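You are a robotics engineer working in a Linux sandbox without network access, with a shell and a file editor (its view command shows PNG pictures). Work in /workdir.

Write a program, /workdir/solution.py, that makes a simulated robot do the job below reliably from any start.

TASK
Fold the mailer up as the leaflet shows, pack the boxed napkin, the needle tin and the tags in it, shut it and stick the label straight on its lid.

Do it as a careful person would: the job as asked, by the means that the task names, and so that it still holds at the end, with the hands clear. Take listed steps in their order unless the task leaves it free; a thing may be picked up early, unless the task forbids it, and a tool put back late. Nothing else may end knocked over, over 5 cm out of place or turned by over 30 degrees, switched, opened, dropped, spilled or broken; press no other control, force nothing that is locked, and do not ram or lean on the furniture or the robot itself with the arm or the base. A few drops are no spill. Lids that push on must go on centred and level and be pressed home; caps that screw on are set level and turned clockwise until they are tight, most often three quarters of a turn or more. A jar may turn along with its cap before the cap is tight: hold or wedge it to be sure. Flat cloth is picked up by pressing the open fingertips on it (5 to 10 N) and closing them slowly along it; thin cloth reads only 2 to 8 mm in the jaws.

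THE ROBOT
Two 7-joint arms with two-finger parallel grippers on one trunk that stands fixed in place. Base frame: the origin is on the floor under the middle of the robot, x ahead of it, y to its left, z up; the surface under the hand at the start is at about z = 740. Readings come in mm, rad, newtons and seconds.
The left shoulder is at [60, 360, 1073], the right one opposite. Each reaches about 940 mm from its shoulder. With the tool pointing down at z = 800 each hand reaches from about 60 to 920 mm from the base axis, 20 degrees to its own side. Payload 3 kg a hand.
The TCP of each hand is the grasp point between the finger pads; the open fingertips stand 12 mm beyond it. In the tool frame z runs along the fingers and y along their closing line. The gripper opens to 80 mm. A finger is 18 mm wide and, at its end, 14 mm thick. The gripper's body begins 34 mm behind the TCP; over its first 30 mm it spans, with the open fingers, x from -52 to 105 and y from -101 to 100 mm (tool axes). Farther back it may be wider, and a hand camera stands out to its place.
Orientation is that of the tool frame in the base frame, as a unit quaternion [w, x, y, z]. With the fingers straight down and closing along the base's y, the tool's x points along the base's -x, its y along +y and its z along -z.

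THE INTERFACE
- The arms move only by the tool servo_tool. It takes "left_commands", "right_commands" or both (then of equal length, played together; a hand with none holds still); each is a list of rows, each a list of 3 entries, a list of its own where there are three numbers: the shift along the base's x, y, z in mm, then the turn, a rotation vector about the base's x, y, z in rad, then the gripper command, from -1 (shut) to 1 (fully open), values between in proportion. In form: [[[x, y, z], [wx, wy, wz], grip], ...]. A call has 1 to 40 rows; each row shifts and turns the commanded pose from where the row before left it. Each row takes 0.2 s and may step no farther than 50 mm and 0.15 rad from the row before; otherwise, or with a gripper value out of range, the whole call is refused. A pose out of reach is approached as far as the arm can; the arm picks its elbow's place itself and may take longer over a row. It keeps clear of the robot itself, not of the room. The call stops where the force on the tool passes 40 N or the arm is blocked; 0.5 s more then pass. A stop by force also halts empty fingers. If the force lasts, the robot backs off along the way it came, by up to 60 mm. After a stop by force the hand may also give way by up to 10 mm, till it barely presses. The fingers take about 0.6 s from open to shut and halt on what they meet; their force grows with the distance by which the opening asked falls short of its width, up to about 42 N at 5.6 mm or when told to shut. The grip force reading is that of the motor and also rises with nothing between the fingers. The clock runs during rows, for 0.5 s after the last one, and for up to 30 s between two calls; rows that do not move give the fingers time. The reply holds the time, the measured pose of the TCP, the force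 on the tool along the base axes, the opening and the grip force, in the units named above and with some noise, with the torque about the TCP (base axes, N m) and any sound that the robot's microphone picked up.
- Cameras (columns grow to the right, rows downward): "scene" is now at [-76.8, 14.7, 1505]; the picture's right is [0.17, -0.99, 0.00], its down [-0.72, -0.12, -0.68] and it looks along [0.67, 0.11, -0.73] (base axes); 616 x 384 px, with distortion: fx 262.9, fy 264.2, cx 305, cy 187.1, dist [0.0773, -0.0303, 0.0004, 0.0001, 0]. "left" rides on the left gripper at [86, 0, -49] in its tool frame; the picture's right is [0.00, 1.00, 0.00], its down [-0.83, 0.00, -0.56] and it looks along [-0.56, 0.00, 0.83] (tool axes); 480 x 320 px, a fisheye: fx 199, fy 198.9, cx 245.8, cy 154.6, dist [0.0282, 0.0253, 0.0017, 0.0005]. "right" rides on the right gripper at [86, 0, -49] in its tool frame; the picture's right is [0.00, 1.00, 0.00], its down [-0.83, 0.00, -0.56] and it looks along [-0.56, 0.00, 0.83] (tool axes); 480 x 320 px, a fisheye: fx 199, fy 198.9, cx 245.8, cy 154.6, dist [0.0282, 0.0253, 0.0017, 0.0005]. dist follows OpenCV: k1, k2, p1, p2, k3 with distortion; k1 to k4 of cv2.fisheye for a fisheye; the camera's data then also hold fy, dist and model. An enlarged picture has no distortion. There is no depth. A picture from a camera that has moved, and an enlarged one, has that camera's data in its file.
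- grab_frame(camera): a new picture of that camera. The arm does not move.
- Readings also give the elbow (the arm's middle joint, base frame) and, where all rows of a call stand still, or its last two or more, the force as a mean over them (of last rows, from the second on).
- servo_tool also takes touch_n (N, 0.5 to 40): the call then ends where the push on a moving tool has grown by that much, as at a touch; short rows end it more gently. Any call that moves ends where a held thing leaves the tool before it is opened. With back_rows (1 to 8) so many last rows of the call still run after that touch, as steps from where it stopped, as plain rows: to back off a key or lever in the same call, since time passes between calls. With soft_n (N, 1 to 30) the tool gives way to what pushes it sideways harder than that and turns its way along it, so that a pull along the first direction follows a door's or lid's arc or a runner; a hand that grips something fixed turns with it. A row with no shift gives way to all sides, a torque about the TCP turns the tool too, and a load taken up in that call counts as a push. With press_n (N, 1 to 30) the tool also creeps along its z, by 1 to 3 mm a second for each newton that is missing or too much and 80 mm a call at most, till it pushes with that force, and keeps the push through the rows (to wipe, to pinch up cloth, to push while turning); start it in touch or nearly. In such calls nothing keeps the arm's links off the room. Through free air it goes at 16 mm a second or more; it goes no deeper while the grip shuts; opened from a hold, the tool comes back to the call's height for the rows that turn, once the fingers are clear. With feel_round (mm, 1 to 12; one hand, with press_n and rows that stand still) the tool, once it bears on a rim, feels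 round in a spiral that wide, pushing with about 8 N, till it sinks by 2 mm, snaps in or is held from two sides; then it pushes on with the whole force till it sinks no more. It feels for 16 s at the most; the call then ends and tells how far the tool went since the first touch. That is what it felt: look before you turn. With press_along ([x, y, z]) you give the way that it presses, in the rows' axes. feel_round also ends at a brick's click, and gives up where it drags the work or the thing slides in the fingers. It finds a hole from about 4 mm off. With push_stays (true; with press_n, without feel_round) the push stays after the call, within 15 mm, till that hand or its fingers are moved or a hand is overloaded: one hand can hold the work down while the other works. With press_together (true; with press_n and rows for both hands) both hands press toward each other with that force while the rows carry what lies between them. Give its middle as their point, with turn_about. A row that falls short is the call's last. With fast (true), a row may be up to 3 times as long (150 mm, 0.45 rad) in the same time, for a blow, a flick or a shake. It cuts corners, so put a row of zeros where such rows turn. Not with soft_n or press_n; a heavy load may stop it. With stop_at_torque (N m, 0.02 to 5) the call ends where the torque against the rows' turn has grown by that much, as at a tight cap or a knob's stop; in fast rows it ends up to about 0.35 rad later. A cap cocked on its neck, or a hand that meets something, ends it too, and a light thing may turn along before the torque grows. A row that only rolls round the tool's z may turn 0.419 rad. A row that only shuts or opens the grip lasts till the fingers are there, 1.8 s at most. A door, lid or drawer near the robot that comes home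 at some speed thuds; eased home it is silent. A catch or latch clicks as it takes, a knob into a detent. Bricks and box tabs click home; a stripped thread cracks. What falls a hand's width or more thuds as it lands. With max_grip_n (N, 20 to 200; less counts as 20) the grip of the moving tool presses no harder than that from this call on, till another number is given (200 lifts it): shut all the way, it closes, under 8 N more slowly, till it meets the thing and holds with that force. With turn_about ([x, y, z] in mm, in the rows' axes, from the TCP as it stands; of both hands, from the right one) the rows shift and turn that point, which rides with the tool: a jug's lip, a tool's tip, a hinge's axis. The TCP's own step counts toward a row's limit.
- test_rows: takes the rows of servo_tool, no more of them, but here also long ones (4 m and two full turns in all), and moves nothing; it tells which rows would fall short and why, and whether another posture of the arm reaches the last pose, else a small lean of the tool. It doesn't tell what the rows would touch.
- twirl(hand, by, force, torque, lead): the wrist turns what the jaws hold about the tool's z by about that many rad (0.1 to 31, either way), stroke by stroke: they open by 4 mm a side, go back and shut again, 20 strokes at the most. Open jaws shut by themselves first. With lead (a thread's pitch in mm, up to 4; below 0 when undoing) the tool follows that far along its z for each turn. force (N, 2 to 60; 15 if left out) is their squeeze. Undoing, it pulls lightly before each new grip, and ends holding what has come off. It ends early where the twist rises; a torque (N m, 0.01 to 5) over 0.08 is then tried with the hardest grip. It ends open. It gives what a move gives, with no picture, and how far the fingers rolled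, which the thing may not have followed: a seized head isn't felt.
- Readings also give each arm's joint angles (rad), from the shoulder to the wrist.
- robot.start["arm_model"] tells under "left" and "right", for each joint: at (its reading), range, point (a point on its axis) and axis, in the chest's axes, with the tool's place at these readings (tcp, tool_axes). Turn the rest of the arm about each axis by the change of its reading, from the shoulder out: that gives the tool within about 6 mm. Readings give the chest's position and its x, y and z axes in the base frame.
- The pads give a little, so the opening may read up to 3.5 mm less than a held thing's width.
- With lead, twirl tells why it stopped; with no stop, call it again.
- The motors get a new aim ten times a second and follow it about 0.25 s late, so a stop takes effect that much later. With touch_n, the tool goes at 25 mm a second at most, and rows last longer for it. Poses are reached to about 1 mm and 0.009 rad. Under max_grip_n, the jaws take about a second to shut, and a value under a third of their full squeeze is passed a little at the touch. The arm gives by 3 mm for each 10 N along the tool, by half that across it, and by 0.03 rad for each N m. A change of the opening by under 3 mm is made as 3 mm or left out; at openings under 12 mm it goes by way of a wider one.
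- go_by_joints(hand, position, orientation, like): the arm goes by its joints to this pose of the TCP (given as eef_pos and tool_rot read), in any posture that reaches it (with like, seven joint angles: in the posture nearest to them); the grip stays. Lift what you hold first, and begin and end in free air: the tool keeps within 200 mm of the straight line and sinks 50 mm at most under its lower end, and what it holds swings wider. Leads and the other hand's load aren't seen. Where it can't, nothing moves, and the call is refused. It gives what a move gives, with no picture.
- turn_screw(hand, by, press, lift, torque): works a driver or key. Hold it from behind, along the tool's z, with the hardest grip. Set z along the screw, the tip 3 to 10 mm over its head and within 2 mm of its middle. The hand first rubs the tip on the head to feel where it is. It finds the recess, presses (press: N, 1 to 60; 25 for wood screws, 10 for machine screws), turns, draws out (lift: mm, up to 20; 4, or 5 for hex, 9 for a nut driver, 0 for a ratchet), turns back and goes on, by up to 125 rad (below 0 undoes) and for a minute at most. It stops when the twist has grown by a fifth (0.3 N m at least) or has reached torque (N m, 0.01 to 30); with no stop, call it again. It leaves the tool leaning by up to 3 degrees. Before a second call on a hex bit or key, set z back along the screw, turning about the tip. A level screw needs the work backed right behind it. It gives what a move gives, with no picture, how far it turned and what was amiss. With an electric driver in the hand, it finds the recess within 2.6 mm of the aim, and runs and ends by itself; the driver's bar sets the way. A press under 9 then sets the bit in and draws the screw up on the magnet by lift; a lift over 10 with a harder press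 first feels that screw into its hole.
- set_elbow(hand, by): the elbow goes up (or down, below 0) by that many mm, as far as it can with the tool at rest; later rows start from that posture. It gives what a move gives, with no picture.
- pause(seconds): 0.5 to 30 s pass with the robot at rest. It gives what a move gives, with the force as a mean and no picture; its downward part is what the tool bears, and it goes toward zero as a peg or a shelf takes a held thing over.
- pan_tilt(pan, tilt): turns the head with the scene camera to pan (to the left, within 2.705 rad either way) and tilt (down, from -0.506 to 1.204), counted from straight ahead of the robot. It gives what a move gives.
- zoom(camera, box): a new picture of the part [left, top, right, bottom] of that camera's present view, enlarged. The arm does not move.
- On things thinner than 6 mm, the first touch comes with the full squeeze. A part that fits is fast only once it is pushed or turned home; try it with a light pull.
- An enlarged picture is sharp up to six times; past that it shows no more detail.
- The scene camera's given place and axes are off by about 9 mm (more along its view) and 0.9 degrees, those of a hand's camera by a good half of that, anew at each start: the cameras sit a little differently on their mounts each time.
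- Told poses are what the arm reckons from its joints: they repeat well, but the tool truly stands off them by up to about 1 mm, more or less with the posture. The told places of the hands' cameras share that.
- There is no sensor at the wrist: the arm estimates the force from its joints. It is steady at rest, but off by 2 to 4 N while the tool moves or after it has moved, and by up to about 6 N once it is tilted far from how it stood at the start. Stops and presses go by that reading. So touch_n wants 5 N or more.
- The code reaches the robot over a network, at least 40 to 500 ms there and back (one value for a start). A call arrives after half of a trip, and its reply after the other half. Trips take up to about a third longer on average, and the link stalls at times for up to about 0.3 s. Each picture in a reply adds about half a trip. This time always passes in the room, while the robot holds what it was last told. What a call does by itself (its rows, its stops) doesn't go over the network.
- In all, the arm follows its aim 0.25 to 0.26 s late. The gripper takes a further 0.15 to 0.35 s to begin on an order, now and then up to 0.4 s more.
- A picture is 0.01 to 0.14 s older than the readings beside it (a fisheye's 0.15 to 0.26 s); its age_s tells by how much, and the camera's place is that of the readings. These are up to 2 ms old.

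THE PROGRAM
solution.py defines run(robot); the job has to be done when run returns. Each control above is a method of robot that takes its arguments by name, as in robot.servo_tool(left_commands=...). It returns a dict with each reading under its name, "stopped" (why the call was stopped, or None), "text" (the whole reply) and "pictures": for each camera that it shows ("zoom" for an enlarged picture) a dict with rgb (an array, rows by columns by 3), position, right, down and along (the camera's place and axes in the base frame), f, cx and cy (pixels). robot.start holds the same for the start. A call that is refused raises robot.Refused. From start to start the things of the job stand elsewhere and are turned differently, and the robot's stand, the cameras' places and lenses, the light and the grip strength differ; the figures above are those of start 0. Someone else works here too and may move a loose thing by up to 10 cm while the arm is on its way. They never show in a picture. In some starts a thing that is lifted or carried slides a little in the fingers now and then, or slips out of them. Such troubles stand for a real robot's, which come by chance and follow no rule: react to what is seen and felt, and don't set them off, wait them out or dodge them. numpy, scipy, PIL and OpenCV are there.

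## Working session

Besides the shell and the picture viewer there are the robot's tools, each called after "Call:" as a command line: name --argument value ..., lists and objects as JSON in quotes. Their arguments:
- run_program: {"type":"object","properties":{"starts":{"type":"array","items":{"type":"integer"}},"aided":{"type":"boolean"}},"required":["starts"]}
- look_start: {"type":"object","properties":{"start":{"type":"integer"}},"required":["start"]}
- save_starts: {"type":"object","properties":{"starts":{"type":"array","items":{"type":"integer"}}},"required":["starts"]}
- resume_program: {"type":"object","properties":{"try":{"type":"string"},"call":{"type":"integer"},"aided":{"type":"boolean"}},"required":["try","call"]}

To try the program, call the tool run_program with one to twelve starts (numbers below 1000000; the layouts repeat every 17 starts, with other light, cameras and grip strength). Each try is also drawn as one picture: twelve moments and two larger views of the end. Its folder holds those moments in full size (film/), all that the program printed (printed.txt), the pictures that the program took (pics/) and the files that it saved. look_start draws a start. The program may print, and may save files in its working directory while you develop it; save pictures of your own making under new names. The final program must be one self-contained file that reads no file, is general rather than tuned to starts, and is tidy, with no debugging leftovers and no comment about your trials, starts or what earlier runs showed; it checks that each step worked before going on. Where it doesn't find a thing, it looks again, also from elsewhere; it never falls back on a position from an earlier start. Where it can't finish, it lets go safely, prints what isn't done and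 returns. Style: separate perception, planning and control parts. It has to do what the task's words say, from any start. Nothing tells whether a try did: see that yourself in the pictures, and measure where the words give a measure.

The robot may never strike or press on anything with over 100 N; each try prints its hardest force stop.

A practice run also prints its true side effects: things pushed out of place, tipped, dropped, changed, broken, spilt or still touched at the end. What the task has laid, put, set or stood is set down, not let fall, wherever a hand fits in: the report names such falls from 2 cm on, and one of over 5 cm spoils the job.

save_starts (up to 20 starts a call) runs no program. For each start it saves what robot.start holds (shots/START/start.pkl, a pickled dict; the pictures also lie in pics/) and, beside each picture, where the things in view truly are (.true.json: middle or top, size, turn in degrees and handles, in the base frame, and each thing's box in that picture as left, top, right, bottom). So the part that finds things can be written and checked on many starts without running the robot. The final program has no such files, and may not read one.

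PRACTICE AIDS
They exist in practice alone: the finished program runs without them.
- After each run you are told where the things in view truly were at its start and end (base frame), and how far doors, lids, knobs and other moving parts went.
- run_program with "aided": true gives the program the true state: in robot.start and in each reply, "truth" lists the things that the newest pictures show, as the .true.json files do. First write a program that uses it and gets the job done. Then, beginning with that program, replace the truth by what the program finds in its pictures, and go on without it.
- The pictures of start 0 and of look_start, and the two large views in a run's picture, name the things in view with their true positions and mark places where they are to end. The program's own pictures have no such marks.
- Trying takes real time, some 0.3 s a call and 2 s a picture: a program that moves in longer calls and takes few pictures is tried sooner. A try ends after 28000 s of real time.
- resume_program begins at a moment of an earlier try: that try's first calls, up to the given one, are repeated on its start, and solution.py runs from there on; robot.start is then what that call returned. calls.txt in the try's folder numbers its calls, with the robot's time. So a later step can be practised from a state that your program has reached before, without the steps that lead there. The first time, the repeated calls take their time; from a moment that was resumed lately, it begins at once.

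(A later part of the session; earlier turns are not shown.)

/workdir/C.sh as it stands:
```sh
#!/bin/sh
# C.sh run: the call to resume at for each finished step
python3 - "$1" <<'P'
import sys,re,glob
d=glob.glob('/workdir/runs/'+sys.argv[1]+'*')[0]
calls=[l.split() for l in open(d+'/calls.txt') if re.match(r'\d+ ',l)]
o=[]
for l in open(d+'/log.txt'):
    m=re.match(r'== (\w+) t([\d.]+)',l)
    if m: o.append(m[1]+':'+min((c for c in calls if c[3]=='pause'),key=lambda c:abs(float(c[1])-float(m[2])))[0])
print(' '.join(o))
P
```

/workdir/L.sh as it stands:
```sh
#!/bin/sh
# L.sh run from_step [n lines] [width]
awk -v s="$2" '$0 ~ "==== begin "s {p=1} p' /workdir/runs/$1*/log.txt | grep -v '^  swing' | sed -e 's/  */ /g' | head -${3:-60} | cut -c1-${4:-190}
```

Call:
run_program --starts '[17,26,25,18]' --aided true

```text
start 17: the program ran to its end; ended at 1480 s after 823 calls; force stops 0; side effects: none; picture: runs/099_start17/film.png
truly, at the start (base frame, mm): mailer middle [514.0, 304.0, 741.0], turned -132.0 degrees; boxed napkin middle [731.0, -139.0, 754.0], turned 103.0 degrees; mailer inside top [517.0, 302.0, 743.0], turned -132.0 degrees; needle tin middle [819.0, -171.0, 754.0], turned 96.0 degrees; tags middle [801.0, -77.0, 754.0], turned 105.0 degrees; label middle [637.0, -157.0, 821.0], turned 101.0 degrees; label feeder middle [592.0, -165.0, 783.0], turned 101.0 degrees; order board middle [687.0, -147.0, 743.0], turned 101.0 degrees; mailer back wall middle [576.0, 248.0, 741.0], turned to -0.0 degrees (shut 90.0, open 0.0); mailer front wall middle [451.0, 360.0, 741.0], turned to 0.0 degrees (shut 90.0, open 0.0); mailer left outer wall middle [595.0, 394.0, 741.0], turned to -0.0 degrees (shut 90.0, open 0.0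); mailer left back ear middle [647.0, 329.0, 741.0], turned to 0.0 degrees (shut 90.0, open 0.0); mailer left front ear middle [524.0, 440.0, 741.0], turned to -0.0 degrees (shut 90.0, open 0.0); mailer left wall top middle [619.0, 421.0, 741.0], turned to -0.0 degrees (shut 90.0, open 0.0); mailer right outer wall middle [433.0, 214.0, 741.0], turned to -0.0 degrees (shut 90.0, open 0.0); mailer right back ear middle [503.0, 169.0, 741.0], turned to 0.0 degrees (shut 90.0, open 0.0)
truly, at the end (base frame, mm): mailer middle [541.0, 203.0, 741.0], turned -65.0 degrees; label middle [548.0, 186.0, 806.0], turned -67.0 degrees; label feeder middle [593.0, -165.0, 783.0], turned 101.0 degrees; mailer left wall top middle [505.0, 280.0, 807.0], turned to 84.5 degrees (shut 90.0, open 0.0); mailer left outer wall middle [503.0, 283.0, 774.0], turned to 89.6 degrees (shut 90.0, open 0.0); mailer left inner wall middle [506.0, 276.0, 776.0], turned to 94.8 degrees (shut 90.0, open 0.0); mailer left lid wing middle [510.0, 273.0, 780.0], turned to 91.2 degrees (shut 90.0, open 0.0); mailer left front ear middle [478.0, 267.0, 773.0], turned to 89.5 degrees (shut 90.0, open 0.0); order board middle [687.0, -147.0, 743.0], turned 101.0 degrees; mailer lid middle [542.0, 203.0, 804.0], turned to 91.5 degrees (shut 90.0, open 0.0)
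truly, parts that move: mailer back wall turns from 90 (shut) to 0 (open) degrees: -0 at the start, -0.1 to 152.8 on the way, 91.2 at the end; mailer front wall turns from 90 (shut) to 0 (open) degrees: 0 at the start, 0 to 150.8 on the way, 89.2 at the end; mailer left outer wall turns from 90 (shut) to 0 (open) degrees: -0 at the start, -3.7 to 90.5 on the way, 89.6 at the end; mailer left back ear turns from 90 (shut) to 0 (open) degrees: 0 at the start, -46.6 to 151.2 on the way, 89.5 at the end; mailer left front ear turns from 90 (shut) to 0 (open) degrees: -0 at the start, -37.5 to 160.1 on the way, 89.5 at the end; mailer left wall top turns from 90 (shut) to 0 (open) degrees: -0 at the start, -1.3 to 87.8 on the way, 84.5 at the end; mailer right outer wall turns from 90 (shut) to 0 (open) degrees: -0 at the start, -2 to 90.5 on the way, 89.6 at the end; mailer right back ear turns from 90 (shut) to 0 (open) degrees: 0 at the start, -24.9 to 157.5 on the way, 89.5 at the end
Trying to fold the right ears in: a hand was held back.
end r1821 F89.2 B91.2 L92 T88 lo90 lt84 li95 lfe90 lbe90 lw91 ro90 rt89 ri90 rfe90 rbe90 rw92  napkin(4,7,11)y1.0 le tin(1,6,27)y1.0 tags(2,2,43)y0.0 label(20,4,66)y-2.0t3

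start 26: the program ran to its end; ended at 1052 s after 538 calls; force stops 0; side effects: mailer left side is still touched; mailer left inner is still touched; picture: runs/099_start26/film.png
truly, at the start (base frame, mm): mailer middle [663.0, 215.0, 741.0], turned -65.0 degrees; boxed napkin middle [817.0, -197.0, 754.0], turned 78.0 degrees; mailer inside top [667.0, 217.0, 743.0], turned -65.0 degrees; needle tin middle [884.0, -262.0, 754.0], turned 71.0 degrees; tags middle [906.0, -169.0, 754.0], turned 80.0 degrees; label middle [724.0, -174.0, 821.0], turned 76.0 degrees; label feeder middle [680.0, -164.0, 783.0], turned 76.0 degrees; mailer left front ear middle [543.0, 277.0, 741.0], turned to -0.0 degrees (shut 90.0, open 0.0); mailer front wall middle [588.0, 180.0, 741.0], turned to 0.0 degrees (shut 90.0, open 0.0); mailer left outer wall middle [612.0, 325.0, 741.0], turned to -0.0 degrees (shut 90.0, open 0.0); mailer left wall top middle [596.0, 357.0, 741.0], turned to -0.0 degrees (shut 90.0, open 0.0); mailer right front ear middle [635.0, 83.0, 741.0], turned to -0.0 degrees (shut 90.0, open 0.0); mailer left inner wall middle [581.0, 389.0, 741.0], turned to -0.0 degrees (shut 90.0, open 0.0); order board middle [774.0, -186.0, 743.0], turned 76.0 degrees; mailer left back ear middle [692.0, 348.0, 741.0], turned to 0.0 degrees (shut 90.0, open 0.0); mailer right outer wall middle [715.0, 106.0, 741.0], turned to -0.0 degrees (shut 90.0, open 0.0)
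truly, at the end (base frame, mm): mailer middle [409.0, 486.0, 975.0], turned -91.0 degrees; boxed napkin middle [817.0, -197.0, 754.0], turned 78.0 degrees; mailer inside top [413.0, 486.0, 975.0], turned -91.0 degrees; needle tin middle [884.0, -262.0, 754.0], turned 71.0 degrees; tags middle [906.0, -169.0, 754.0], turned 80.0 degrees; label middle [724.0, -174.0, 821.0], turned 76.0 degrees; mailer left inner wall middle [417.0, 555.0, 1031.0], turned to 118.5 degrees (shut 90.0, open 0.0); mailer left outer wall middle [416.0, 563.0, 1028.0], turned to 90.3 degrees (shut 90.0, open 0.0); mailer left wall top middle [422.0, 551.0, 1060.0], turned to 59.6 degrees (shut 90.0, open 0.0); mailer left front ear middle [387.0, 559.0, 1031.0], turned to 89.8 degrees (shut 90.0, open 0.0); mailer back wall middle [471.0, 480.0, 995.0], turned to 79.7 degrees (shut 90.0, open 0.0); mailer front wall middle [364.0, 476.0, 1014.0], turned to 90.3 degrees (shut 90.0, open 0.0); mailer left lid wing middle [538.0, 543.0, 1053.0], turned to 91.0 degrees (shut 90.0, open 0.0); mailer lid middle [531.0, 475.0, 1011.0], turned to -85.5 degrees (shut 90.0, open 0.0); mailer right front ear middle [386.0, 395.0, 987.0], turned to 89.0 degrees (shut 90.0, open 0.0); mailer right back ear middle [449.0, 396.0, 979.0], turned to 87.6 degrees (shut 90.0, open 0.0)
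truly, parts that move: mailer left front ear turns from 90 (shut) to 0 (open) degrees: -0 at the start, -37.8 to 158.9 on the way, 89.8 at the end; mailer front wall turns from 90 (shut) to 0 (open) degrees: 0 at the start, -0.3 to 150.8 on the way, 90.3 at the end; mailer left outer wall turns from 90 (shut) to 0 (open) degrees: -0 at the start, -3.3 to 90.5 on the way, 90.3 at the end; mailer left wall top turns from 90 (shut) to 0 (open) degrees: -0 at the start, -1.3 to 70.9 on the way, 59.6 at the end; mailer right front ear turns from 90 (shut) to 0 (open) degrees: -0 at the start, -37.8 to 152.4 on the way, 89 at the end; mailer left inner wall turns from 90 (shut) to 0 (open) degrees: -0 at the start, -29 to 154.4 on the way, 118.5 at the end; mailer left back ear turns from 90 (shut) to 0 (open) degrees: 0 at the start, -45.5 to 153.4 on the way, 89.9 at the end; mailer right outer wall turns from 90 (shut) to 0 (open) degrees: -0 at the start, -0.7 to 1.2 on the way, 0.5 at the end
Trying to lock the left wall: a pose was out of reach.
Trying to lock the left wall: the mailer does not look as it should.
Trying to lock the left wall: the mailer does not look as it should.
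Trying to lock the left wall: go_by_joints was refused: it found no way there; nothing moved.
FAILED left_side
end r1250 F90.3 B80 L-86 T67 lo90 lt60 li118 lfe90 lbe90 lw91 rt6 ri102 rfe89 rbe88 rw74

start 25: the program ran to its end; ended at 671 s after 388 calls; force stops 0; side effects: none; picture: runs/099_start25/film.png
truly, at the start (base frame, mm): mailer middle [631.0, 234.0, 741.0], turned -37.0 degrees; boxed napkin middle [682.0, -138.0, 754.0], turned 99.0 degrees; mailer inside top [633.0, 238.0, 743.0], turned -37.0 degrees; needle tin middle [768.0, -176.0, 754.0], turned 92.0 degrees; tags middle [756.0, -81.0, 754.0], turned 101.0 degrees; label middle [588.0, -150.0, 821.0], turned 97.0 degrees; label feeder middle [543.0, -155.0, 783.0], turned 97.0 degrees; mailer left front ear middle [495.0, 234.0, 741.0], turned to -0.0 degrees (shut 90.0, open 0.0); mailer front wall middle [580.0, 168.0, 741.0], turned to 0.0 degrees (shut 90.0, open 0.0); mailer left outer wall middle [535.0, 308.0, 741.0], turned to -0.0 degrees (shut 90.0, open 0.0); mailer left wall top middle [506.0, 330.0, 741.0], turned to -0.0 degrees (shut 90.0, open 0.0); mailer left inner wall middle [479.0, 351.0, 741.0], turned to -0.0 degrees (shut 90.0, open 0.0); mailer right front ear middle [666.0, 104.0, 741.0], turned to -0.0 degrees (shut 90.0, open 0.0); order board middle [638.0, -143.0, 743.0], turned 97.0 degrees; mailer left back ear middle [596.0, 365.0, 741.0], turned to 0.0 degrees (shut 90.0, open 0.0); mailer back wall middle [682.0, 301.0, 741.0], turned to -0.0 degrees (shut 90.0, open 0.0)
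truly, at the end (base frame, mm): mailer middle [560.0, 207.0, 741.0], turned -31.0 degrees; boxed napkin middle [682.0, -138.0, 754.0], turned 99.0 degrees; mailer inside top [562.0, 211.0, 743.0], turned -31.0 degrees; needle tin middle [768.0, -176.0, 754.0], turned 92.0 degrees; tags middle [756.0, -81.0, 754.0], turned 101.0 degrees; label middle [588.0, -150.0, 821.0], turned 97.0 degrees; label feeder middle [543.0, -155.0, 783.0], turned 97.0 degrees; mailer left lid wing middle [567.0, 369.0, 803.0], turned to 88.3 degrees (shut 90.0, open 0.0); mailer tuck flap middle [659.0, 370.0, 841.0], turned to 67.6 degrees (shut 90.0, open 0.0); mailer left inner wall middle [423.0, 290.0, 774.0], turned to 85.1 degrees (shut 90.0, open 0.0); mailer left back ear middle [510.0, 333.0, 748.0], turned to 0.3 degrees (shut 90.0, open 0.0); order board middle [638.0, -143.0, 743.0], turned 97.0 degrees; mailer left wall top middle [426.0, 288.0, 742.0], turned to 4.9 degrees (shut 90.0, open 0.0); mailer lid middle [641.0, 340.0, 784.0], turned to 22.8 degrees (shut 90.0, open 0.0); mailer left outer wall middle [457.0, 270.0, 742.0], turned to 0.6 degrees (shut 90.0, open 0.0); mailer left front ear middle [439.0, 212.0, 773.0], turned to -18.1 degrees (shut 90.0, open 0.0)
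truly, parts that move: mailer left front ear turns from 90 (shut) to 0 (open) degrees: -0 at the start, -37.8 to -0 on the way, -18.1 at the end; mailer front wall turns from 90 (shut) to 0 (open) degrees: 0 at the start, -0.1 to 151.2 on the way, 90 at the end; mailer left outer wall turns from 90 (shut) to 0 (open) degrees: -0 at the start, -0 to 0.9 on the way, 0.6 at the end; mailer left wall top turns from 90 (shut) to 0 (open) degrees: -0 at the start, -1.4 to 17.3 on the way, 4.9 at the end; mailer left inner wall turns from 90 (shut) to 0 (open) degrees: -0 at the start, -0 to 154.5 on the way, 85.1 at the end; mailer right front ear turns from 90 (shut) to 0 (open) degrees: -0 at the start, -37.8 to 0.3 on the way, -18.1 at the end; mailer left back ear turns from 90 (shut) to 0 (open) degrees: 0 at the start, 0 to 0.3 on the way, 0.3 at the end; mailer back wall turns from 90 (shut) to 0 (open) degrees: -0 at the start, -0.1 to 32.1 on the way, 12.3 at the end
Trying to fold the right ears in: the mailer does not look as it should.
Trying to fold the right ears in: the mailer does not look as it should.
Trying to fold the right ears in: the mailer does not look as it should.
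Trying to fold the right ears in: the mailer does not look as it should.
FAILED right_ears
end r712 F90.0 B12 L23 T68 lt5 li85 lfe-18 lw88 rt4 ri86 rfe-18 rw103

start 18: the program ran to its end; ended at 1613 s after 920 calls; force stops 1, the hardest at 40 N; side effects: none; picture: runs/099_start18/film.png
truly, at the start (base frame, mm): mailer middle [528.0, 368.0, 741.0], turned -149.0 degrees; boxed napkin middle [515.0, -180.0, 754.0], turned -52.0 degrees; mailer inside top [530.0, 364.0, 743.0], turned -149.0 degrees; needle tin middle [422.0, -188.0, 754.0], turned -59.0 degrees; tags middle [478.0, -266.0, 754.0], turned -50.0 degrees; label middle [592.0, -124.0, 821.0], turned -54.0 degrees; label feeder middle [629.0, -98.0, 783.0], turned -54.0 degrees; order board middle [551.0, -154.0, 743.0], turned -54.0 degrees; mailer back wall middle [571.0, 295.0, 741.0], turned to -0.0 degrees (shut 90.0, open 0.0); mailer lid middle [614.0, 225.0, 741.0], turned to -0.0 degrees (shut 90.0, open 0.0); mailer right back ear middle [479.0, 241.0, 741.0], turned to 0.0 degrees (shut 90.0, open 0.0); mailer right lid wing middle [528.0, 173.0, 741.0], turned to 0.0 degrees (shut 90.0, open 0.0); mailer left back ear middle [663.0, 353.0, 741.0], turned to 0.0 degrees (shut 90.0, open 0.0); mailer right outer wall middle [424.0, 305.0, 741.0], turned to -0.0 degrees (shut 90.0, open 0.0); mailer left lid wing middle [700.0, 278.0, 741.0], turned to 0.0 degrees (shut 90.0, open 0.0); mailer tuck flap middle [655.0, 158.0, 741.0], turned to -0.0 degrees (shut 90.0, open 0.0)
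truly, at the end (base frame, mm): mailer middle [481.0, 201.0, 741.0], turned -87.0 degrees; boxed napkin middle [515.0, -180.0, 754.0], turned -52.0 degrees; mailer inside top [485.0, 201.0, 743.0], turned -87.0 degrees; needle tin middle [422.0, -188.0, 754.0], turned -59.0 degrees; tags middle [478.0, -266.0, 754.0], turned -50.0 degrees; label middle [592.0, -124.0, 821.0], turned -54.0 degrees; order board middle [551.0, -154.0, 743.0], turned -54.0 degrees; mailer left wall top middle [477.0, 286.0, 807.0], turned to 85.7 degrees (shut 90.0, open 0.0); mailer left lid wing middle [579.0, 284.0, 831.0], turned to 86.7 degrees (shut 90.0, open 0.0); mailer left outer wall middle [477.0, 290.0, 774.0], turned to 89.6 degrees (shut 90.0, open 0.0); mailer left inner wall middle [478.0, 283.0, 775.0], turned to 93.6 degrees (shut 90.0, open 0.0); mailer left back ear middle [507.0, 288.0, 773.0], turned to 89.4 degrees (shut 90.0, open 0.0); label feeder middle [629.0, -98.0, 783.0], turned -54.0 degrees; mailer front wall middle [430.0, 199.0, 774.0], turned to 90.5 degrees (shut 90.0, open 0.0); mailer lid middle [584.0, 206.0, 808.0], turned to -87.9 degrees (shut 90.0, open 0.0)
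truly, parts that move: mailer back wall turns from 90 (shut) to 0 (open) degrees: -0 at the start, -0.2 to 154 on the way, 89.3 at the end; mailer lid turns from 90 (shut) to 0 (open) degrees: -0 at the start, -140 to 2.8 on the way, -87.9 at the end; mailer right back ear turns from 90 (shut) to 0 (open) degrees: 0 at the start, -27.5 to 160.1 on the way, 89.5 at the end; mailer right lid wing turns from 90 (shut) to 0 (open) degrees: 0 at the start, 0 to 172 on the way, 88.5 at the end; mailer left back ear turns from 90 (shut) to 0 (open) degrees: 0 at the start, -51 to 151.7 on the way, 89.4 at the end; mailer right outer wall turns from 90 (shut) to 0 (open) degrees: -0 at the start, -0.9 to 90.5 on the way, 89.7 at the end; mailer left lid wing turns from 90 (shut) to 0 (open) degrees: 0 at the start, 0 to 168 on the way, 86.7 at the end; mailer tuck flap turns from 90 (shut) to 0 (open) degrees: -0 at the start, -0 to 115 on the way, 66.7 at the end
Trying to pack the boxed napkin: the boxed napkin cannot be got at.
Trying to pack the boxed napkin: the boxed napkin cannot be got at.
Trying to pack the boxed napkin: the boxed napkin cannot be got at.
Trying to pack the boxed napkin: the boxed napkin cannot be got at.
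FAILED napkin
end r1875 F90.5 B89.3 L-88 T67 lo90 lt86 li94 lfe90 lbe89 lw87 ro90 rt79 ri100 rfe90 rbe90 rw88
```

```bash
cd /workdir; ./L.sh 099_start26 left_side 75 185 | cut -c1-190 | sed -E 's/ (lw|rw|L|T)-?[0-9]+//g' | sed -n '10,62p'
```

```text
 slide:1761 t849 l at(-144,-18,37) lag(0,0,1) F(0,3,-1) w3 | F73 B67 lt5 li85 lfe94 lbe90 rfe89
 let_go:1732 t851 l at(-160,0,36) lag(0,0,0) F(1,1,-1) w50 | F73 B67 lt5 li85 lfe94 lbe90 rfe89
 let_go:1733 t853 l at(-160,0,81) lag(0,0,0) F(1,3,-2) w50 | F73 B67 lt5 li85 lfe94 lbe90
 hover:1536 t854 l at(-160,0,175) lag(-1,0,0) F(1,0,-1) w50 | F73 B67 lt5 li85 lfe94 lbe90
 hover:1549 t860 l at(-160,23,175) lag(0,0,0) F(-2,0,-2) w50 r at(81,-68,187) lag(0,0,0) F(3,-1,-1) w50 | F73 lt5 li85 lfe94 lbe90 ri86 rfe89 rbe88
 SEE see:1614 2 (557,207,-89) sup 318 mis 0.02 err[-2. -1.1] yaw-0.7 li91/85 ri91/86/90 F76/73 lfe89/94 lbe93/90 rfe90/89 rbe92/88
 approach:1557 t864 l at(-160,22,123) lag(0,0,0) F(1,3,0) w50 r at(82,-68,120) lag(0,0,0) F(2,-3,0) w50 | F73 lt5 li85 lfe94 lbe90 ri86 rfe89 rbe88
 SEE see:1614 2 (557,206,-89) sup 253 mis 0.03 err[-3. -0.9] yaw-1.0 li93/85 ri91/86 F76/73 lfe81/94 lbe91/90 rfe92/89 rbe94/88
 approach:1559 t868 l at(-161,22,98) lag(0,0,0) F(-1,3,0) w50 r at(82,-68,94) lag(0,0,0) F(3,-2,0) w50 | F73 lt5 li85 lfe94 lbe90 ri86 rfe89 rbe88
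 _side:2025 t869 r at(48,-59,45) lag(0,0,0) F(3,-4,0) w50 | F73 lt5 li85 lfe94 lbe90 ri86 rfe89 rbe88
 _side:2026 t871 r at(48,-51,46) lag(0,0,0) F(3,-2,2) w3 | F89.0 lt5 li85 lfe94 lbe90 ri86 rfe89 rbe88
 pinch:1727 t873 r at(48,-51,46) lag(0,0,0) F(3,-3,2) w3 | F89.0 lt5 li85 lfe94 lbe90 ri86 rfe89 rbe88
 _side:2028 t874 r at(48,-51,43) lag(0,0,0) F(2,-2,2) w3 | F90.4 lt5 li85 lfe94 lbe90 ri86 rfe89 rbe88
 _draw_back_wall:1948 t877 l at(-73,131,67) lag(0,0,0) F(0,-1,-1) w50 | F90.2 B69 lbe90 ri86 rfe89 rbe88
 pinch:1727 t880 l at(-75,132,67) lag(-2,0,0) F(-5,1,-2) w2 | F90.3 B71 lbe90 ri86 rfe89 rbe88
 _draw_back_wall:1951 t884 l at(-76,109,70) lag(-2,0,1) F(-4,3,2) w2 | F90.7 B90.1 lbe90 ri86 rfe89 rbe88
 _side:2032 t885 l at(-75,113,70) lag(-2,0,1) F(-4,2,1) w2 | F90.7 B86.8 lbe90 ri86 rfe89 rbe88
 let_go:1732 t888 l at(-76,113,70) lag(-3,1,1) F(-2,2,-2) w40 | F90.3 B83 lbe90 ri86 rfe89 rbe88
 let_go:1733 t890 l at(-73,127,111) lag(0,-1,-1) F(-1,2,-1) w40 | F90.3 B83 rt4 ri86 rfe89 rbe88
 _side:2034 t891 l at(-73,127,142) lag(0,-1,-1) F(0,0,-1) w40 | F90.3 B82 rt4 ri86 rfe89 rbe88
 _raise_wall:1956 t894 l at(-161,21,37) lag(0,-1,0) F(1,3,0) w50 | F90.3 lt5 li85 lfe94 lbe90 ri86 rfe89 rbe88
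 pinch:1727 t896 l at(-161,21,36) lag(-1,-1,-1) F(-1,3,-2) w3 | F90.4 lt5 li85 lfe94 lbe90 ri86 rfe89 rbe88
 _raise_wall:1958 t900 l at(-150,21,75) lag(-1,-1,-1) F(-4,3,-3) w3 | F90.7 lo32 lt5 li53 lfe94 lbe90 ri86 rfe89 rbe88
 _raise_wall:1959 t904 l at(-109,21,104) lag(-1,-1,-1) F(1,2,-2) w3 | F90.9 lo87 lt3 li-29 lfe94 lbe90 rfe89 rbe88
 _raise_wall:1962 t915 l at(-131,21,95) lag(0,-1,-1) F(1,0,1) w3 | F90.8 lo55 lt8 li27 lfe94 lbe90 rfe89 rbe88
 _raise_wall:1963 t918 l at(-131,20,144) lag(0,-2,-1) F(0,2,1) w40 | F90.5 B81 lt7 li12 lbe90 rt4 ri86 rfe89 rbe88
 _roll_in:1973 t920 l at(-210,5,97) lag(0,-1,-1) F(0,3,-1) w62 | F90.5 B81 lo46 lt7 li16 rt4 ri86 rfe89 rbe88
 _roll_in:1974 t926 l at(-76,5,77) lag(0,-1,-1) F(-1,2,0) w62 | F90.5 B80 lo90 lt13 li74 lfe94 lbe91 rfe89 rbe88
 _roll_in:1975 t930 l at(-68,5,29) lag(0,-1,0) F(-2,1,3) w45 | F90.8 B80 lo90 lt14 li124 lfe94 lbe91 rfe89 rbe88
 ! _roll_in:1977 ['stopped in row 8 (left hand): the held thing left the tool; the commanded pose is now the measured one']
 STOP _roll_in:1977 stopped in row 8 (left hand): the held thing left the tool; the comman
 _roll_in:1977 t936 l at(-83,6,29) lag(0,0,0) F(0,1,-3) w15 | F90.5 B80 lo90 lt49 li122 lfe90 lbe90 rfe89 rbe88
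 _lock:2012 t938 r at(48,-53,43) lag(0,1,0) F(4,0,1) w3 | F90.1 B80 lo90 lt49 li122 lfe90 lbe90 rfe89 rbe88
 _press_tab:1983 t940 l at(-86,6,29) lag(-1,0,-1) F(0,-3,0) w9 | F90.4 B80 lo90 lt57 li122 lfe90 lbe90 rfe89 rbe88
 _press_tab:1984 t942 l at(-86,6,29) lag(-1,0,0) F(-1,-1,-1) w9 | F90.4 B80 lo90 lt58 li121 lfe90 lbe90 rfe89 rbe88
 _press_tab:1987 t944 l at(-86,6,28) lag(0,0,-1) F(0,2,-1) w9 | F90.4 B80 lo90 lt60 li120 lfe90 lbe90 rfe89 rbe88
 _press_tab:1990 t946 l at(-86,6,28) lag(0,0,4) F(1,-3,9) w9 | F90.4 B80 lo90 lt60 li119 lfe90 lbe90 rfe89 rbe88
 _press_tab:1990 t947 l at(-86,7,27) lag(0,1,5) F(1,-5,10) w9 | F90.4 B80 lo90 lt61 li119 lfe90 lbe90 rfe89 rbe88
 _press_tab:1990 t949 l at(-86,8,25) lag(0,2,7) F(2,-3,13) w10 | F90.3 B80 lo90 lt61 li118 lfe90 lbe90 rfe89 rbe88
 _press_tab:1990 t950 l at(-86,8,24) lag(0,2,9) F(2,-6,19) w10 | F90.2 B80 lo90 lt64 li116 lfe90 lbe90 rfe89 rbe88
 _press_tab:1990 t951 l at(-86,8,24) lag(0,2,12) F(1,-9,26) w10 | F90.1 B80 lo90 lt67 li113 lfe90 lbe90 rfe89 rbe88
 _press_tab:1990 t953 l at(-86,8,24) lag(0,2,14) F(1,-8,30) w10 | F90.0 B81 lo90 lt69 li111 lfe90 lbe90 rfe89 rbe88
 _press_tab:1992 t959 l at(-86,6,24) lag(0,0,0) F(1,3,0) w10 | F90.3 B81 lo90 lt71 li109 lfe90 lbe90 rfe89 rbe88
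 let_go:1732 t961 r at(49,-53,43) lag(1,0,0) F(4,-3,1) w40 | F90.4 B81 lo90 lt70 li110 lfe90 lbe90 rfe89 rbe88
 let_go:1733 t962 r at(74,-53,80) lag(1,0,0) F(4,-2,2) w40 | F90.4 B81 lo90 lt70 li110 lfe90 lbe90 rfe89 rbe88
 _change_hold:1998 t966 r at(135,60,159) lag(0,0,-1) F(2,-3,-2) w50 | F90.3 B81 lo90 lt70 li110 lfe90 lbe90
 _change_hold:2000 t969 l at(-86,6,25) lag(0,0,1) F(1,2,3) w16 | F90.3 B81 lo90 lt64 li109 lfe90 lbe90
 ! _draw_back_wall:1948 ['right hand out of reach, approached as far as the arm can: row 5 (row 5: the arm is stretched; short by 6.0 mm and 0.017 rad)']
 TROUBLE ('a pose was out of reach',) ['left_side:2050', '_side:2039', '_lock:2014', '_change_hold:2001', '_draw_back_wall:1948', 'go:1425'] F90.3 B81 lo90 lt65 li109 lfe90 lbe
 _draw_back_wall:1948 t971 r at(78,112,157) lag(0,0,0) F(3,-2,1) w50 | F90.3 B81 lo90 lt65 li109 lfe90 lbe90
 withdraw:1738 t973 l at(-87,6,25) lag(-1,0,0) F(0,1,-1) w14 r at(77,112,156) lag(0,0,0) F(3,-3,1) w50 | F90.3 B81 lo90 lt63 li111 lfe90 lbe90
 let_go:1732 t974 l at(-87,6,25) lag(-1,0,0) F(0,1,-1) w14 | F90.3 B81 lo90 lt63 li111 lfe90 lbe90
 let_go:1733 t976 l at(-85,6,69) lag(-1,0,-1) F(-1,0,-1) w14 | F90.3 B80 lo90 lt60 li112 lfe90 lbe89
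```

```bash
cd /workdir; ./L.sh 099_start25 front_and_back 75 185 | cut -c1-170 | sed -E 's/ (li|ri|lt|rt|T)-?[0-9]+//g' | tail -32;  ./L.sh 099_start18 napkin 45 185 | grep -v -E "FIND _spot:16(1[0-9]|0[0-9]) (tags|needle)" | cut -c1-150 | sed -E 's/ (lw|rw|L|T)-?[0-9]+//g'
```

```text
 front_and_back:1888 t536 l at(-78,135,66) lag(-1,5,1) F(-2,8,0) w3 | F151 B32 L-14 lfe-38 lw90 rfe-38
 front_and_back:1889 t539 l at(-76,154,41) lag(1,-2,0) F(3,-4,0) w3 | F150 B11 lfe-35 lw90 rfe-35
 front_and_back:1890 t543 r at(0,-78,44) lag(0,-1,1) F(-1,-1,-2) w44 | F89.9 B11 lfe-18 lw90 rfe-18 rw103
 front_and_back:1895 t548 r at(-25,-63,8) lag(-1,-1,1) F(-3,-2,-2) w44 | F89.9 B11 lfe-18 lw90 rfe-18 rw103
 ! front_and_back:1896 ['stopped in row 6 (left hand): the held thing left the tool; the commanded pose is now the measured one']
 STOP front_and_back:1896 stopped in row 6 (left hand): the held thing left the tool; the comman
 front_and_back:1896 t562 l at(-77,36,45) lag(1,1,0) F(-1,-1,1) w0 | F145 B22 L45 lfe-23 lw88
 front_and_back:1899 t564 l at(-77,29,44) lag(0,0,-1) F(0,1,2) w0 | F145 B22 L46 lfe-23 lw88
 front_and_back:1899 t566 l at(-77,24,45) lag(0,0,0) F(1,-1,3) w0 | F145 B22 L46 lfe-24 lw88
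 front_and_back:1899 t567 l at(-77,21,45) lag(0,1,0) F(-1,2,2) w0 | F146 B22 L47 lfe-24 lw88
 front_and_back:1899 t568 l at(-77,16,45) lag(0,0,0) F(-1,1,2) w0 | F146 B22 L48 lfe-24 lw88
 front_and_back:1901 t583 l at(-77,34,45) lag(0,0,0) F(1,-1,2) w0 | F145 B19 L41 lfe-24 lw88
 front_and_back:1902 t586 l at(-77,89,82) lag(0,0,0) F(0,-2,2) w0 | F145 B12 L23 lfe-24 lw88 rfe-24
 let_go:1732 t588 l at(-77,88,82) lag(0,0,0) F(-1,-1,0) w40 | F145 B12 L23 lfe-24 lw88 rfe-24
 let_go:1733 t590 l at(-77,81,126) lag(0,-1,-1) F(-1,0,0) w40 | F145 B12 L23 lfe-24 lw88 rfe-24
 front_and_back:1904 t590 r at(-25,-79,6) lag(0,1,-1) F(-2,0,-3) w44 | F93 L23 lfe-18 lw88 rfe-18
 confirm:1680 t593 l at(-77,82,176) lag(0,0,0) F(0,-2,-1) w40 r at(-25,-79,178) lag(0,0,-1) F(-1,-2,-2) w44 | F90.0 B12 L23 lfe-18 lw88 rfe-18 rw103
 LIKE confirm:1683 front 88 true 90 {88: 0, 0: -6988}
 LIKE confirm:1683 back 85 true 12 {85: 0, 0: -4431}
 LIKE confirm:1683 lid -88 true 23 {-88: 0, 0: -15031}
== front_and_back t595.9 r648 (568,222,-32) F90.0 B12 L23 lfe-18 lw88 rfe-18 rw103 
==== begin right_ears
 hover:1542 t597 l at(-120,150,176) lag(-1,0,0) F(2,-1,0) w40 r at(17,-147,178) lag(0,0,-2) F(-3,2,-2) w44 | F90.0 B12 L23 lfe-18 lw88 rfe-18 rw103
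 hover:1549 t606 l at(-159,0,175) lag(0,0,0) F(1,-1,1) w50 | F90.0 B12 L23 lfe-18 lw88
 SEE see:1614 1 (562,205,-31) sup 127 mis 0.20 err[-2.6 0.4] yaw-0.3/85 lw89/88/68 F87/90 B15/12 L8/23 lfe-20/-18 lbe0/0
 SEE see:1617 2 (559,206,-31) sup 289 mis 0.06 err[0.5 1.5] yaw-0.3/85 lw92/88/68 F88/90 B14/12 L18/23 lfe-17/-18 lbe2/0
 approach:1557 t609 l at(-160,0,106) lag(0,0,0) F(-1,-1,3) w50 | F90.0 B12 L23 lfe-18 lw88
 SEE see:1614 1 (561,207,-31) sup 113 mis 0.33 err[-0.7 -0.1] yaw-0.1/85 lw71/88/68 F94/90 B84/12 L-98/23 lfe-18/-18 lbe-7/0
 SEE see:1617 2 (560,206,-31) sup 219 mis 0.31 err[-0.8 0.7] yaw-0.2/85 lw71/88/68 F86/90 B67/12 L-71/23 lfe-17/-18 lbe-8/0
 SEE see:1619 2 (560,206,-31) sup 219 mis 0.31 err[-0.8 0.7] yaw-0.2/85 lw71/88/68 F86/90 B67/12 L-71/23 lfe-17/-18 lbe-8/0
 SEE see:1621 1 (558,206,-31) sup 132 mis 0.28 err[1.3 1.8] yaw-0.2/85 lw90/88/68 F85/90 B79/12 L-78/23 lfe-16/-18 lbe-20/0
 TROUBLE ('the mailer does not look as it should',) ['perform:2342', 'right_ears:1939', '_ears:1916', 'take_hold:1766', 'approach:1558', 'see:1623'] F90.0 B12 L23
==== begin napkin
 hover:1536 t1049 r at(431,197,175) lag(0,0,0) F(0,0,1) w24 | 
 hover:1549 t1053 r at(453,-179,250) lag(0,0,0) F(1,0,0) w80 |
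 FIND _spot:1640 boxed napkin (512,-181,-52) score 0.78 err[1.2 2.3] yaw-0.3 z14 0.0s
 FIND _spot:1641 boxed napkin (512,-180,-52) score 0.79 err[1.3 2.2] yaw-0.4 z14 0.1s
 FIND _spot:1642 boxed napkin (512,-180,-52) score 0.79 err[1.3 2.2] yaw-0.4 z14 0.0s
 FIND _spot:1640 needle tin (420,-188,-59) score 1.00 err[1.3 1.7] yaw0.3 z14 0.0s
 FIND _spot:1641 needle tin (420,-188,-59) score 1.00 err[1.5 1.7] yaw0.3 z14 0.1s
 FIND _spot:1642 needle tin (420,-188,-59) score 1.00 err[1.5 1.7] yaw0.3 z14 0.0s
 FIND _spot:1640 tags (477,-266,-50) score 0.91 err[0.4 1.1] yaw0.5 z14 0.0s
 FIND _spot:1641 tags (477,-266,-50) score 0.91 err[0.4 1.1] yaw0.5 z14 0.1s
 FIND _spot:1642 tags (477,-266,-50) score 0.91 err[0.4 1.1] yaw0.5 z14 0.0s
 hover:1549 t1062 r at(84,0,177) lag(0,0,0) F(-1,0,1) w0 |
 FIND still_there:1668 boxed napkin (511,-183,-51) score 0.62 err[0.5 5.4] yaw-0.9 z14 0.0s
 _descend:2072 t1066 r at(84,0,38) lag(0,0,-1) F(0,0,0) w0 |
 FIND still_there:1668 boxed napkin (517,-177,-52) score 0.47 err[ 1. -3.3] yaw0.2 z14 0.0s
 hover:1536 t1069 r at(563,-249,177) lag(0,0,0) F(0,0,0) w0 |
 hover:1549 t1073 r at(451,-183,250) lag(0,0,0) F(1,1,1) w80 |
 FIND _spot:1640 boxed napkin (512,-180,-53) score 0.80 err[1.9 2.5] yaw0.6 z14 0.0s
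 FIND _spot:1641 boxed napkin (512,-180,-52) score 0.80 err[1.8 2.4] yaw0.3 z14 0.1s
 FIND _spot:1642 boxed napkin (512,-180,-52) score 0.80 err[1.8 2.4] yaw0.3 z14 0.0s
 FIND _spot:1640 needle tin (419,-187,-59) score 0.99 err[2. 1.9] yaw0.3 z14 0.0s
 FIND _spot:1641 needle tin (420,-187,-59) score 0.99 err[1.8 1.8] yaw0.3 z14 0.1s
 FIND _spot:1642 needle tin (420,-187,-59) score 0.99 err[1.8 1.8] yaw0.3 z14 0.0s
 FIND _spot:1640 tags (476,-266,-50) score 0.93 err[1.1 1.1] yaw0.5 z14 0.0s
 FIND _spot:1641 tags (477,-266,-50) score 0.91 err[0.6 1.4] yaw0.5 z14 0.0s
 FIND _spot:1642 tags (477,-266,-50) score 0.91 err[0.6 1.4] yaw0.5 z14 0.0s
 hover:1549 t1082 r at(85,1,177) lag(1,1,0) F(0,-1,1) w0 |
 FIND still_there:1668 boxed napkin (511,-183,-51) score 0.65 err[0.4 4.5] yaw-1.5 z14 0.0s
 _descend:2072 t1085 r at(84,0,38) lag(0,0,0) F(0,1,1) w0 |
 FIND still_there:1668 boxed napkin (517,-177,-50) score 0.47 err[ 1.1 -3.2] yaw-1.9 z14 0.0s
 hover:1536 t1089 r at(565,-248,177) lag(0,-1,0) F(0,-2,1) w0 |
 hover:1549 t1093 r at(452,-182,250) lag(0,0,0) F(0,1,0) w80 |
 FIND _spot:1640 boxed napkin (513,-180,-52) score 0.79 err[1.3 2.1] yaw-0.1 z14 0.0s
 FIND _spot:1641 boxed napkin (513,-180,-52) score 0.79 err[1.1 2. ] yaw-0.3 z14 0.1s
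 FIND _spot:1642 boxed napkin (513,-180,-52) score 0.79 err[1.1 2. ] yaw-0.3 z14 0.0s
 FIND _spot:1640 needle tin (420,-187,-59) score 0.99 err[1.7 1.4] yaw0.3 z14 0.0s
 FIND _spot:1641 needle tin (420,-188,-59) score 0.99 err[1.3 1.4] yaw-0.3 z14 0.1s
 FIND _spot:1642 needle tin (420,-188,-59) score 0.99 err[1.3 1.4] yaw-0.3 z14 0.0s
 FIND _spot:1640 tags (477,-266,-50) score 0.92 err[0.4 1.1] yaw0.5 z14 0.0s
 FIND _spot:1641 tags (477,-266,-50) score 0.92 err[0.5 1.1] yaw0.5 z14 0.1s
 FIND _spot:1642 tags (477,-266,-50) score 0.92 err[0.5 1.1] yaw0.5 z14 0.0s
 hover:1549 t1101 r at(84,0,177) lag(0,0,0) F(0,1,1) w0 |
 FIND still_there:1668 boxed napkin (510,-183,-51) score 0.60 err[0.8 5.5] yaw-0.6 z14 0.0s
 _descend:2072 t1105 r at(83,1,38) lag(-1,1,0) F(0,0,1) w0 |
```

```bash
cd /workdir; for r in 099_start25 099_start26 099_start18 099_start17 098_start3; do echo "## $r"; ./L.sh $r front_and_back 75 185 | cut -c1-170 | sed -E 's/ (li|ri|lt|rt|T|lfe|rfe|lbe|rbe|rw)-?[0-9]+//g' | grep -A9 "_take_wing.* at(-7[0-9],1[0-9]*,[78]" | head -10; done; grep -o '"left_finger_force": [0-9.]*\|left_finger_force: [0-9.]*' runs/099_start25/calls.txt | head -3; head -c 600 runs/099_start25/calls.txt
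```

```text
## 099_start25
 _take_wing:1874 t520 l at(-72,166,75) lag(0,-1,1) F(1,-2,2) w50 | F148 lw102
 SEE see:1614 1 (569,223,-32) sup 119 mis 0.00 err[-0.4 1.1] yaw-0.5 lw96/102/67 F154/149
 _take_wing:1876 t523 l at(-72,166,21) lag(0,0,0) F(0,0,3) w50 | F149 lw102
 _take_wing:1877 t526 l at(-75,166,12) lag(-1,0,0) F(1,-3,2) w50 | F149 lw102
 pinch:1727 t528 l at(-74,167,12) lag(0,0,1) F(-2,1,2) w3 | F149 lw90
 front_and_back:1888 t536 l at(-78,135,66) lag(-1,5,1) F(-2,8,0) w3 | F151 B32 L-14 lw90
 front_and_back:1889 t539 l at(-76,154,41) lag(1,-2,0) F(3,-4,0) w3 | F150 B11 lw90
 front_and_back:1890 t543 r at(0,-78,44) lag(0,-1,1) F(-1,-1,-2) w44 | F89.9 B11 lw90
 front_and_back:1895 t548 r at(-25,-63,8) lag(-1,-1,1) F(-3,-2,-2) w44 | F89.9 B11 lw90
 ! front_and_back:1896 ['stopped in row 6 (left hand): the held thing left the tool; the commanded pose is now the measured one']
## 099_start26
 _take_wing:1874 t550 l at(-72,166,75) lag(0,0,0) F(1,1,-2) w50 | F149 lw103
 SEE see:1614 1 (612,221,-28) sup 125 mis 0.01 err[-1.8 0.9] yaw-0.9 lw95/103/67 F153/149
 _take_wing:1876 t554 l at(-73,167,21) lag(-1,0,0) F(2,1,0) w50 | F148 lw103
 _take_wing:1877 t557 l at(-74,166,12) lag(0,0,0) F(1,1,-1) w50 | F149 lw103
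 pinch:1727 t559 l at(-75,167,12) lag(-1,0,1) F(0,3,1) w2 | F149 lw90
 front_and_back:1888 t567 l at(-78,134,66) lag(-1,4,1) F(-1,8,-1) w3 | F151 B56 L-57 lw90
 front_and_back:1889 t570 l at(-77,156,40) lag(0,0,0) F(0,-1,-1) w3 | F151 B27 L-30 lw90
 front_and_back:1890 t574 r at(-1,-77,44) lag(-1,0,1) F(1,-2,0) w44 | F90.0 B25 L-28 lw90
 front_and_back:1895 t579 r at(-25,-61,7) lag(0,0,1) F(-1,-3,0) w44 | F89.9 B25 L-28 lw90
 front_and_back:1896 t590 l at(-76,40,55) lag(1,5,10) F(-1,13,21) w3 | F96 B146 L-137 lw90
## 099_start18
 _take_wing:1874 t489 l at(-72,166,75) lag(0,0,0) F(0,0,0) w50 | F151 lw101
 SEE see:1614 1 (482,195,-34) sup 138 mis 0.03 err[-0.1 1.6] yaw-0.6 lw95/101/67 F155/151
 _take_wing:1876 t492 l at(-72,166,22) lag(0,0,0) F(0,-1,1) w50 | F151 lw101
 _take_wing:1877 t495 l at(-73,167,12) lag(1,0,1) F(1,-1,1) w50 | F151 lw101
 pinch:1727 t497 l at(-74,167,12) lag(0,0,0) F(-1,0,1) w3 | F151 lw90
 front_and_back:1888 t505 l at(-76,133,65) lag(1,3,1) F(-2,5,-1) w3 | F155 B56 L-60 lw90
 front_and_back:1889 t508 l at(-76,156,41) lag(1,0,0) F(1,-3,-1) w3 | F154 B30 L-34 lw90
 front_and_back:1890 t512 r at(0,-78,43) lag(0,0,0) F(0,0,0) w44 | F92.3 B26 L-31 lw89
 front_and_back:1895 t516 r at(-25,-61,7) lag(0,0,0) F(0,0,0) w44 | F92.2 B25 L-30 lw89
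 front_and_back:1896 t527 l at(-76,39,55) lag(1,4,10) F(-2,14,29) w3 | F106 B147 L-138 lw90
## 099_start17
 _take_wing:1874 t466 l at(-71,166,76) lag(1,0,1) F(1,1,1) w50 | F149 lw102
 SEE see:1614 1 (517,222,-32) sup 116 mis 0.03 err[-0.5 2. ] yaw0.0 lw96/102/67 F156/148
 _take_wing:1876 t469 l at(-72,166,22) lag(0,0,0) F(0,0,0) w50 | F148 lw102
 _take_wing:1877 t471 l at(-75,166,12) lag(-1,-1,1) F(0,1,0) w50 | F149 lw102
 pinch:1727 t474 l at(-75,166,11) lag(-1,0,0) F(-2,3,0) w3 | F149 lw91
 front_and_back:1888 t482 l at(-77,131,65) lag(0,1,0) F(-2,7,1) w3 | F151 B59 L-62 lw90
 front_and_back:1889 t484 l at(-77,156,40) lag(0,-1,0) F(1,-1,0) w3 | F151 B30 L-35 lw90
 front_and_back:1890 t488 r at(0,-78,43) lag(0,-1,0) F(0,-3,0) w44 | F89.9 B27 L-32 lw89
 front_and_back:1895 t493 r at(-26,-63,7) lag(-1,-1,1) F(-1,-3,-1) w44 | F89.9 B27 L-32 lw89
 front_and_back:1896 t503 l at(-76,38,55) lag(1,4,10) F(0,12,30) w3 | F103 B146 L-138 lw90
## 098_start3
 _take_wing:1837 t501 l at(-72,166,75) lag(0,0,1) F(0,1,1) w50 | F149 lw103
 SEE see:1581 1 (568,222,-32) sup 146 mis 0.01 err[-0.4 1.1] yaw-0.0 lw95/103/67 F154/149
 _take_wing:1839 t504 l at(-72,166,22) lag(0,0,0) F(-1,-1,0) w50 | F149 lw103
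 _take_wing:1840 t507 l at(-74,166,12) lag(0,-1,0) F(1,-1,0) w50 | F149 lw103
 pinch:1691 t509 l at(-75,166,12) lag(-1,0,0) F(-2,1,0) w2 | F149 lw90
 front_and_back:1851 t517 l at(-77,132,65) lag(0,2,1) F(-3,6,-1) w3 | F152 B59 L-62 lw90
 front_and_back:1852 t519 l at(-78,156,40) lag(-1,-1,0) F(2,-1,0) w3 | F151 B30 L-34 lw90
 front_and_back:1853 t524 r at(1,-78,44) lag(0,0,0) F(0,2,1) w45 | F90.3 B26 L-32 lw90
 front_and_back:1858 t528 r at(-25,-63,7) lag(0,-1,1) F(2,1,1) w45 | F90.3 B26 L-31 lw89
 front_and_back:1859 t539 l at(-77,38,56) lag(0,3,11) F(-3,10,27) w2 | F105 B146 L-136 lw90
1 2.3 s go_by_joints
2 3.6 s go_by_joints
3 4.8 s pause
4 5.0 s grab_frame
5 5.8 s zoom
6 8.3 s go_by_joints
7 9.2 s servo_tool
8 10.4 s pause
9 10.6 s grab_frame
10 13.7 s go_by_joints
11 14.6 s servo_tool
12 15.8 s pause
13 16.0 s grab_frame
14 19.1 s go_by_joints
15 20.0 s servo_tool
16 21.2 s pause
17 21.4 s grab_frame
18 25.2 s go_by_joints
19 28.3 s go_by_joints
20 29.2 s servo_tool
21 30.4 s pause
22 30.6 s grab_frame
23 33.8 s go_by_joints
24 34.7 s servo_tool
25 35.9 s pause
26 36.1 s grab_frame
27 38.1 s go_by_joints
28 39.0 s servo_tool
29 40.2 s pause
30 40.4 s grab_frame
31 41.8 s
```

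```bash
cd /workdir; awk '$2>519 && $2<540' runs/099_start25/calls.txt; ./C.sh 099_start25; ./C.sh 099_start26;  ./C.sh 099_start18 | tail -3
```

```text
305 519.3 s go_by_joints
306 520.2 s servo_tool
307 521.5 s pause
308 521.7 s grab_frame
309 523.2 s servo_tool
310 526.1 s servo_tool
311 528.2 s servo_tool
312 536.3 s servo_tool
313 538.8 s servo_tool
survey:32 left_inner_wall:90 right_inner_wall:128 wings:202 tuck_flap:256 front_and_back:335
survey:32 left_inner_wall:90 right_inner_wall:129 wings:203 tuck_flap:256 front_and_back:333 right_ears:376 left_ears:418
survey:32 left_inner_wall:90 right_inner_wall:131 wings:204 tuck_flap:257 front_and_back:318 right_ears:361 left_ears:403 left_side:478 right_side:549 place_box:569
```

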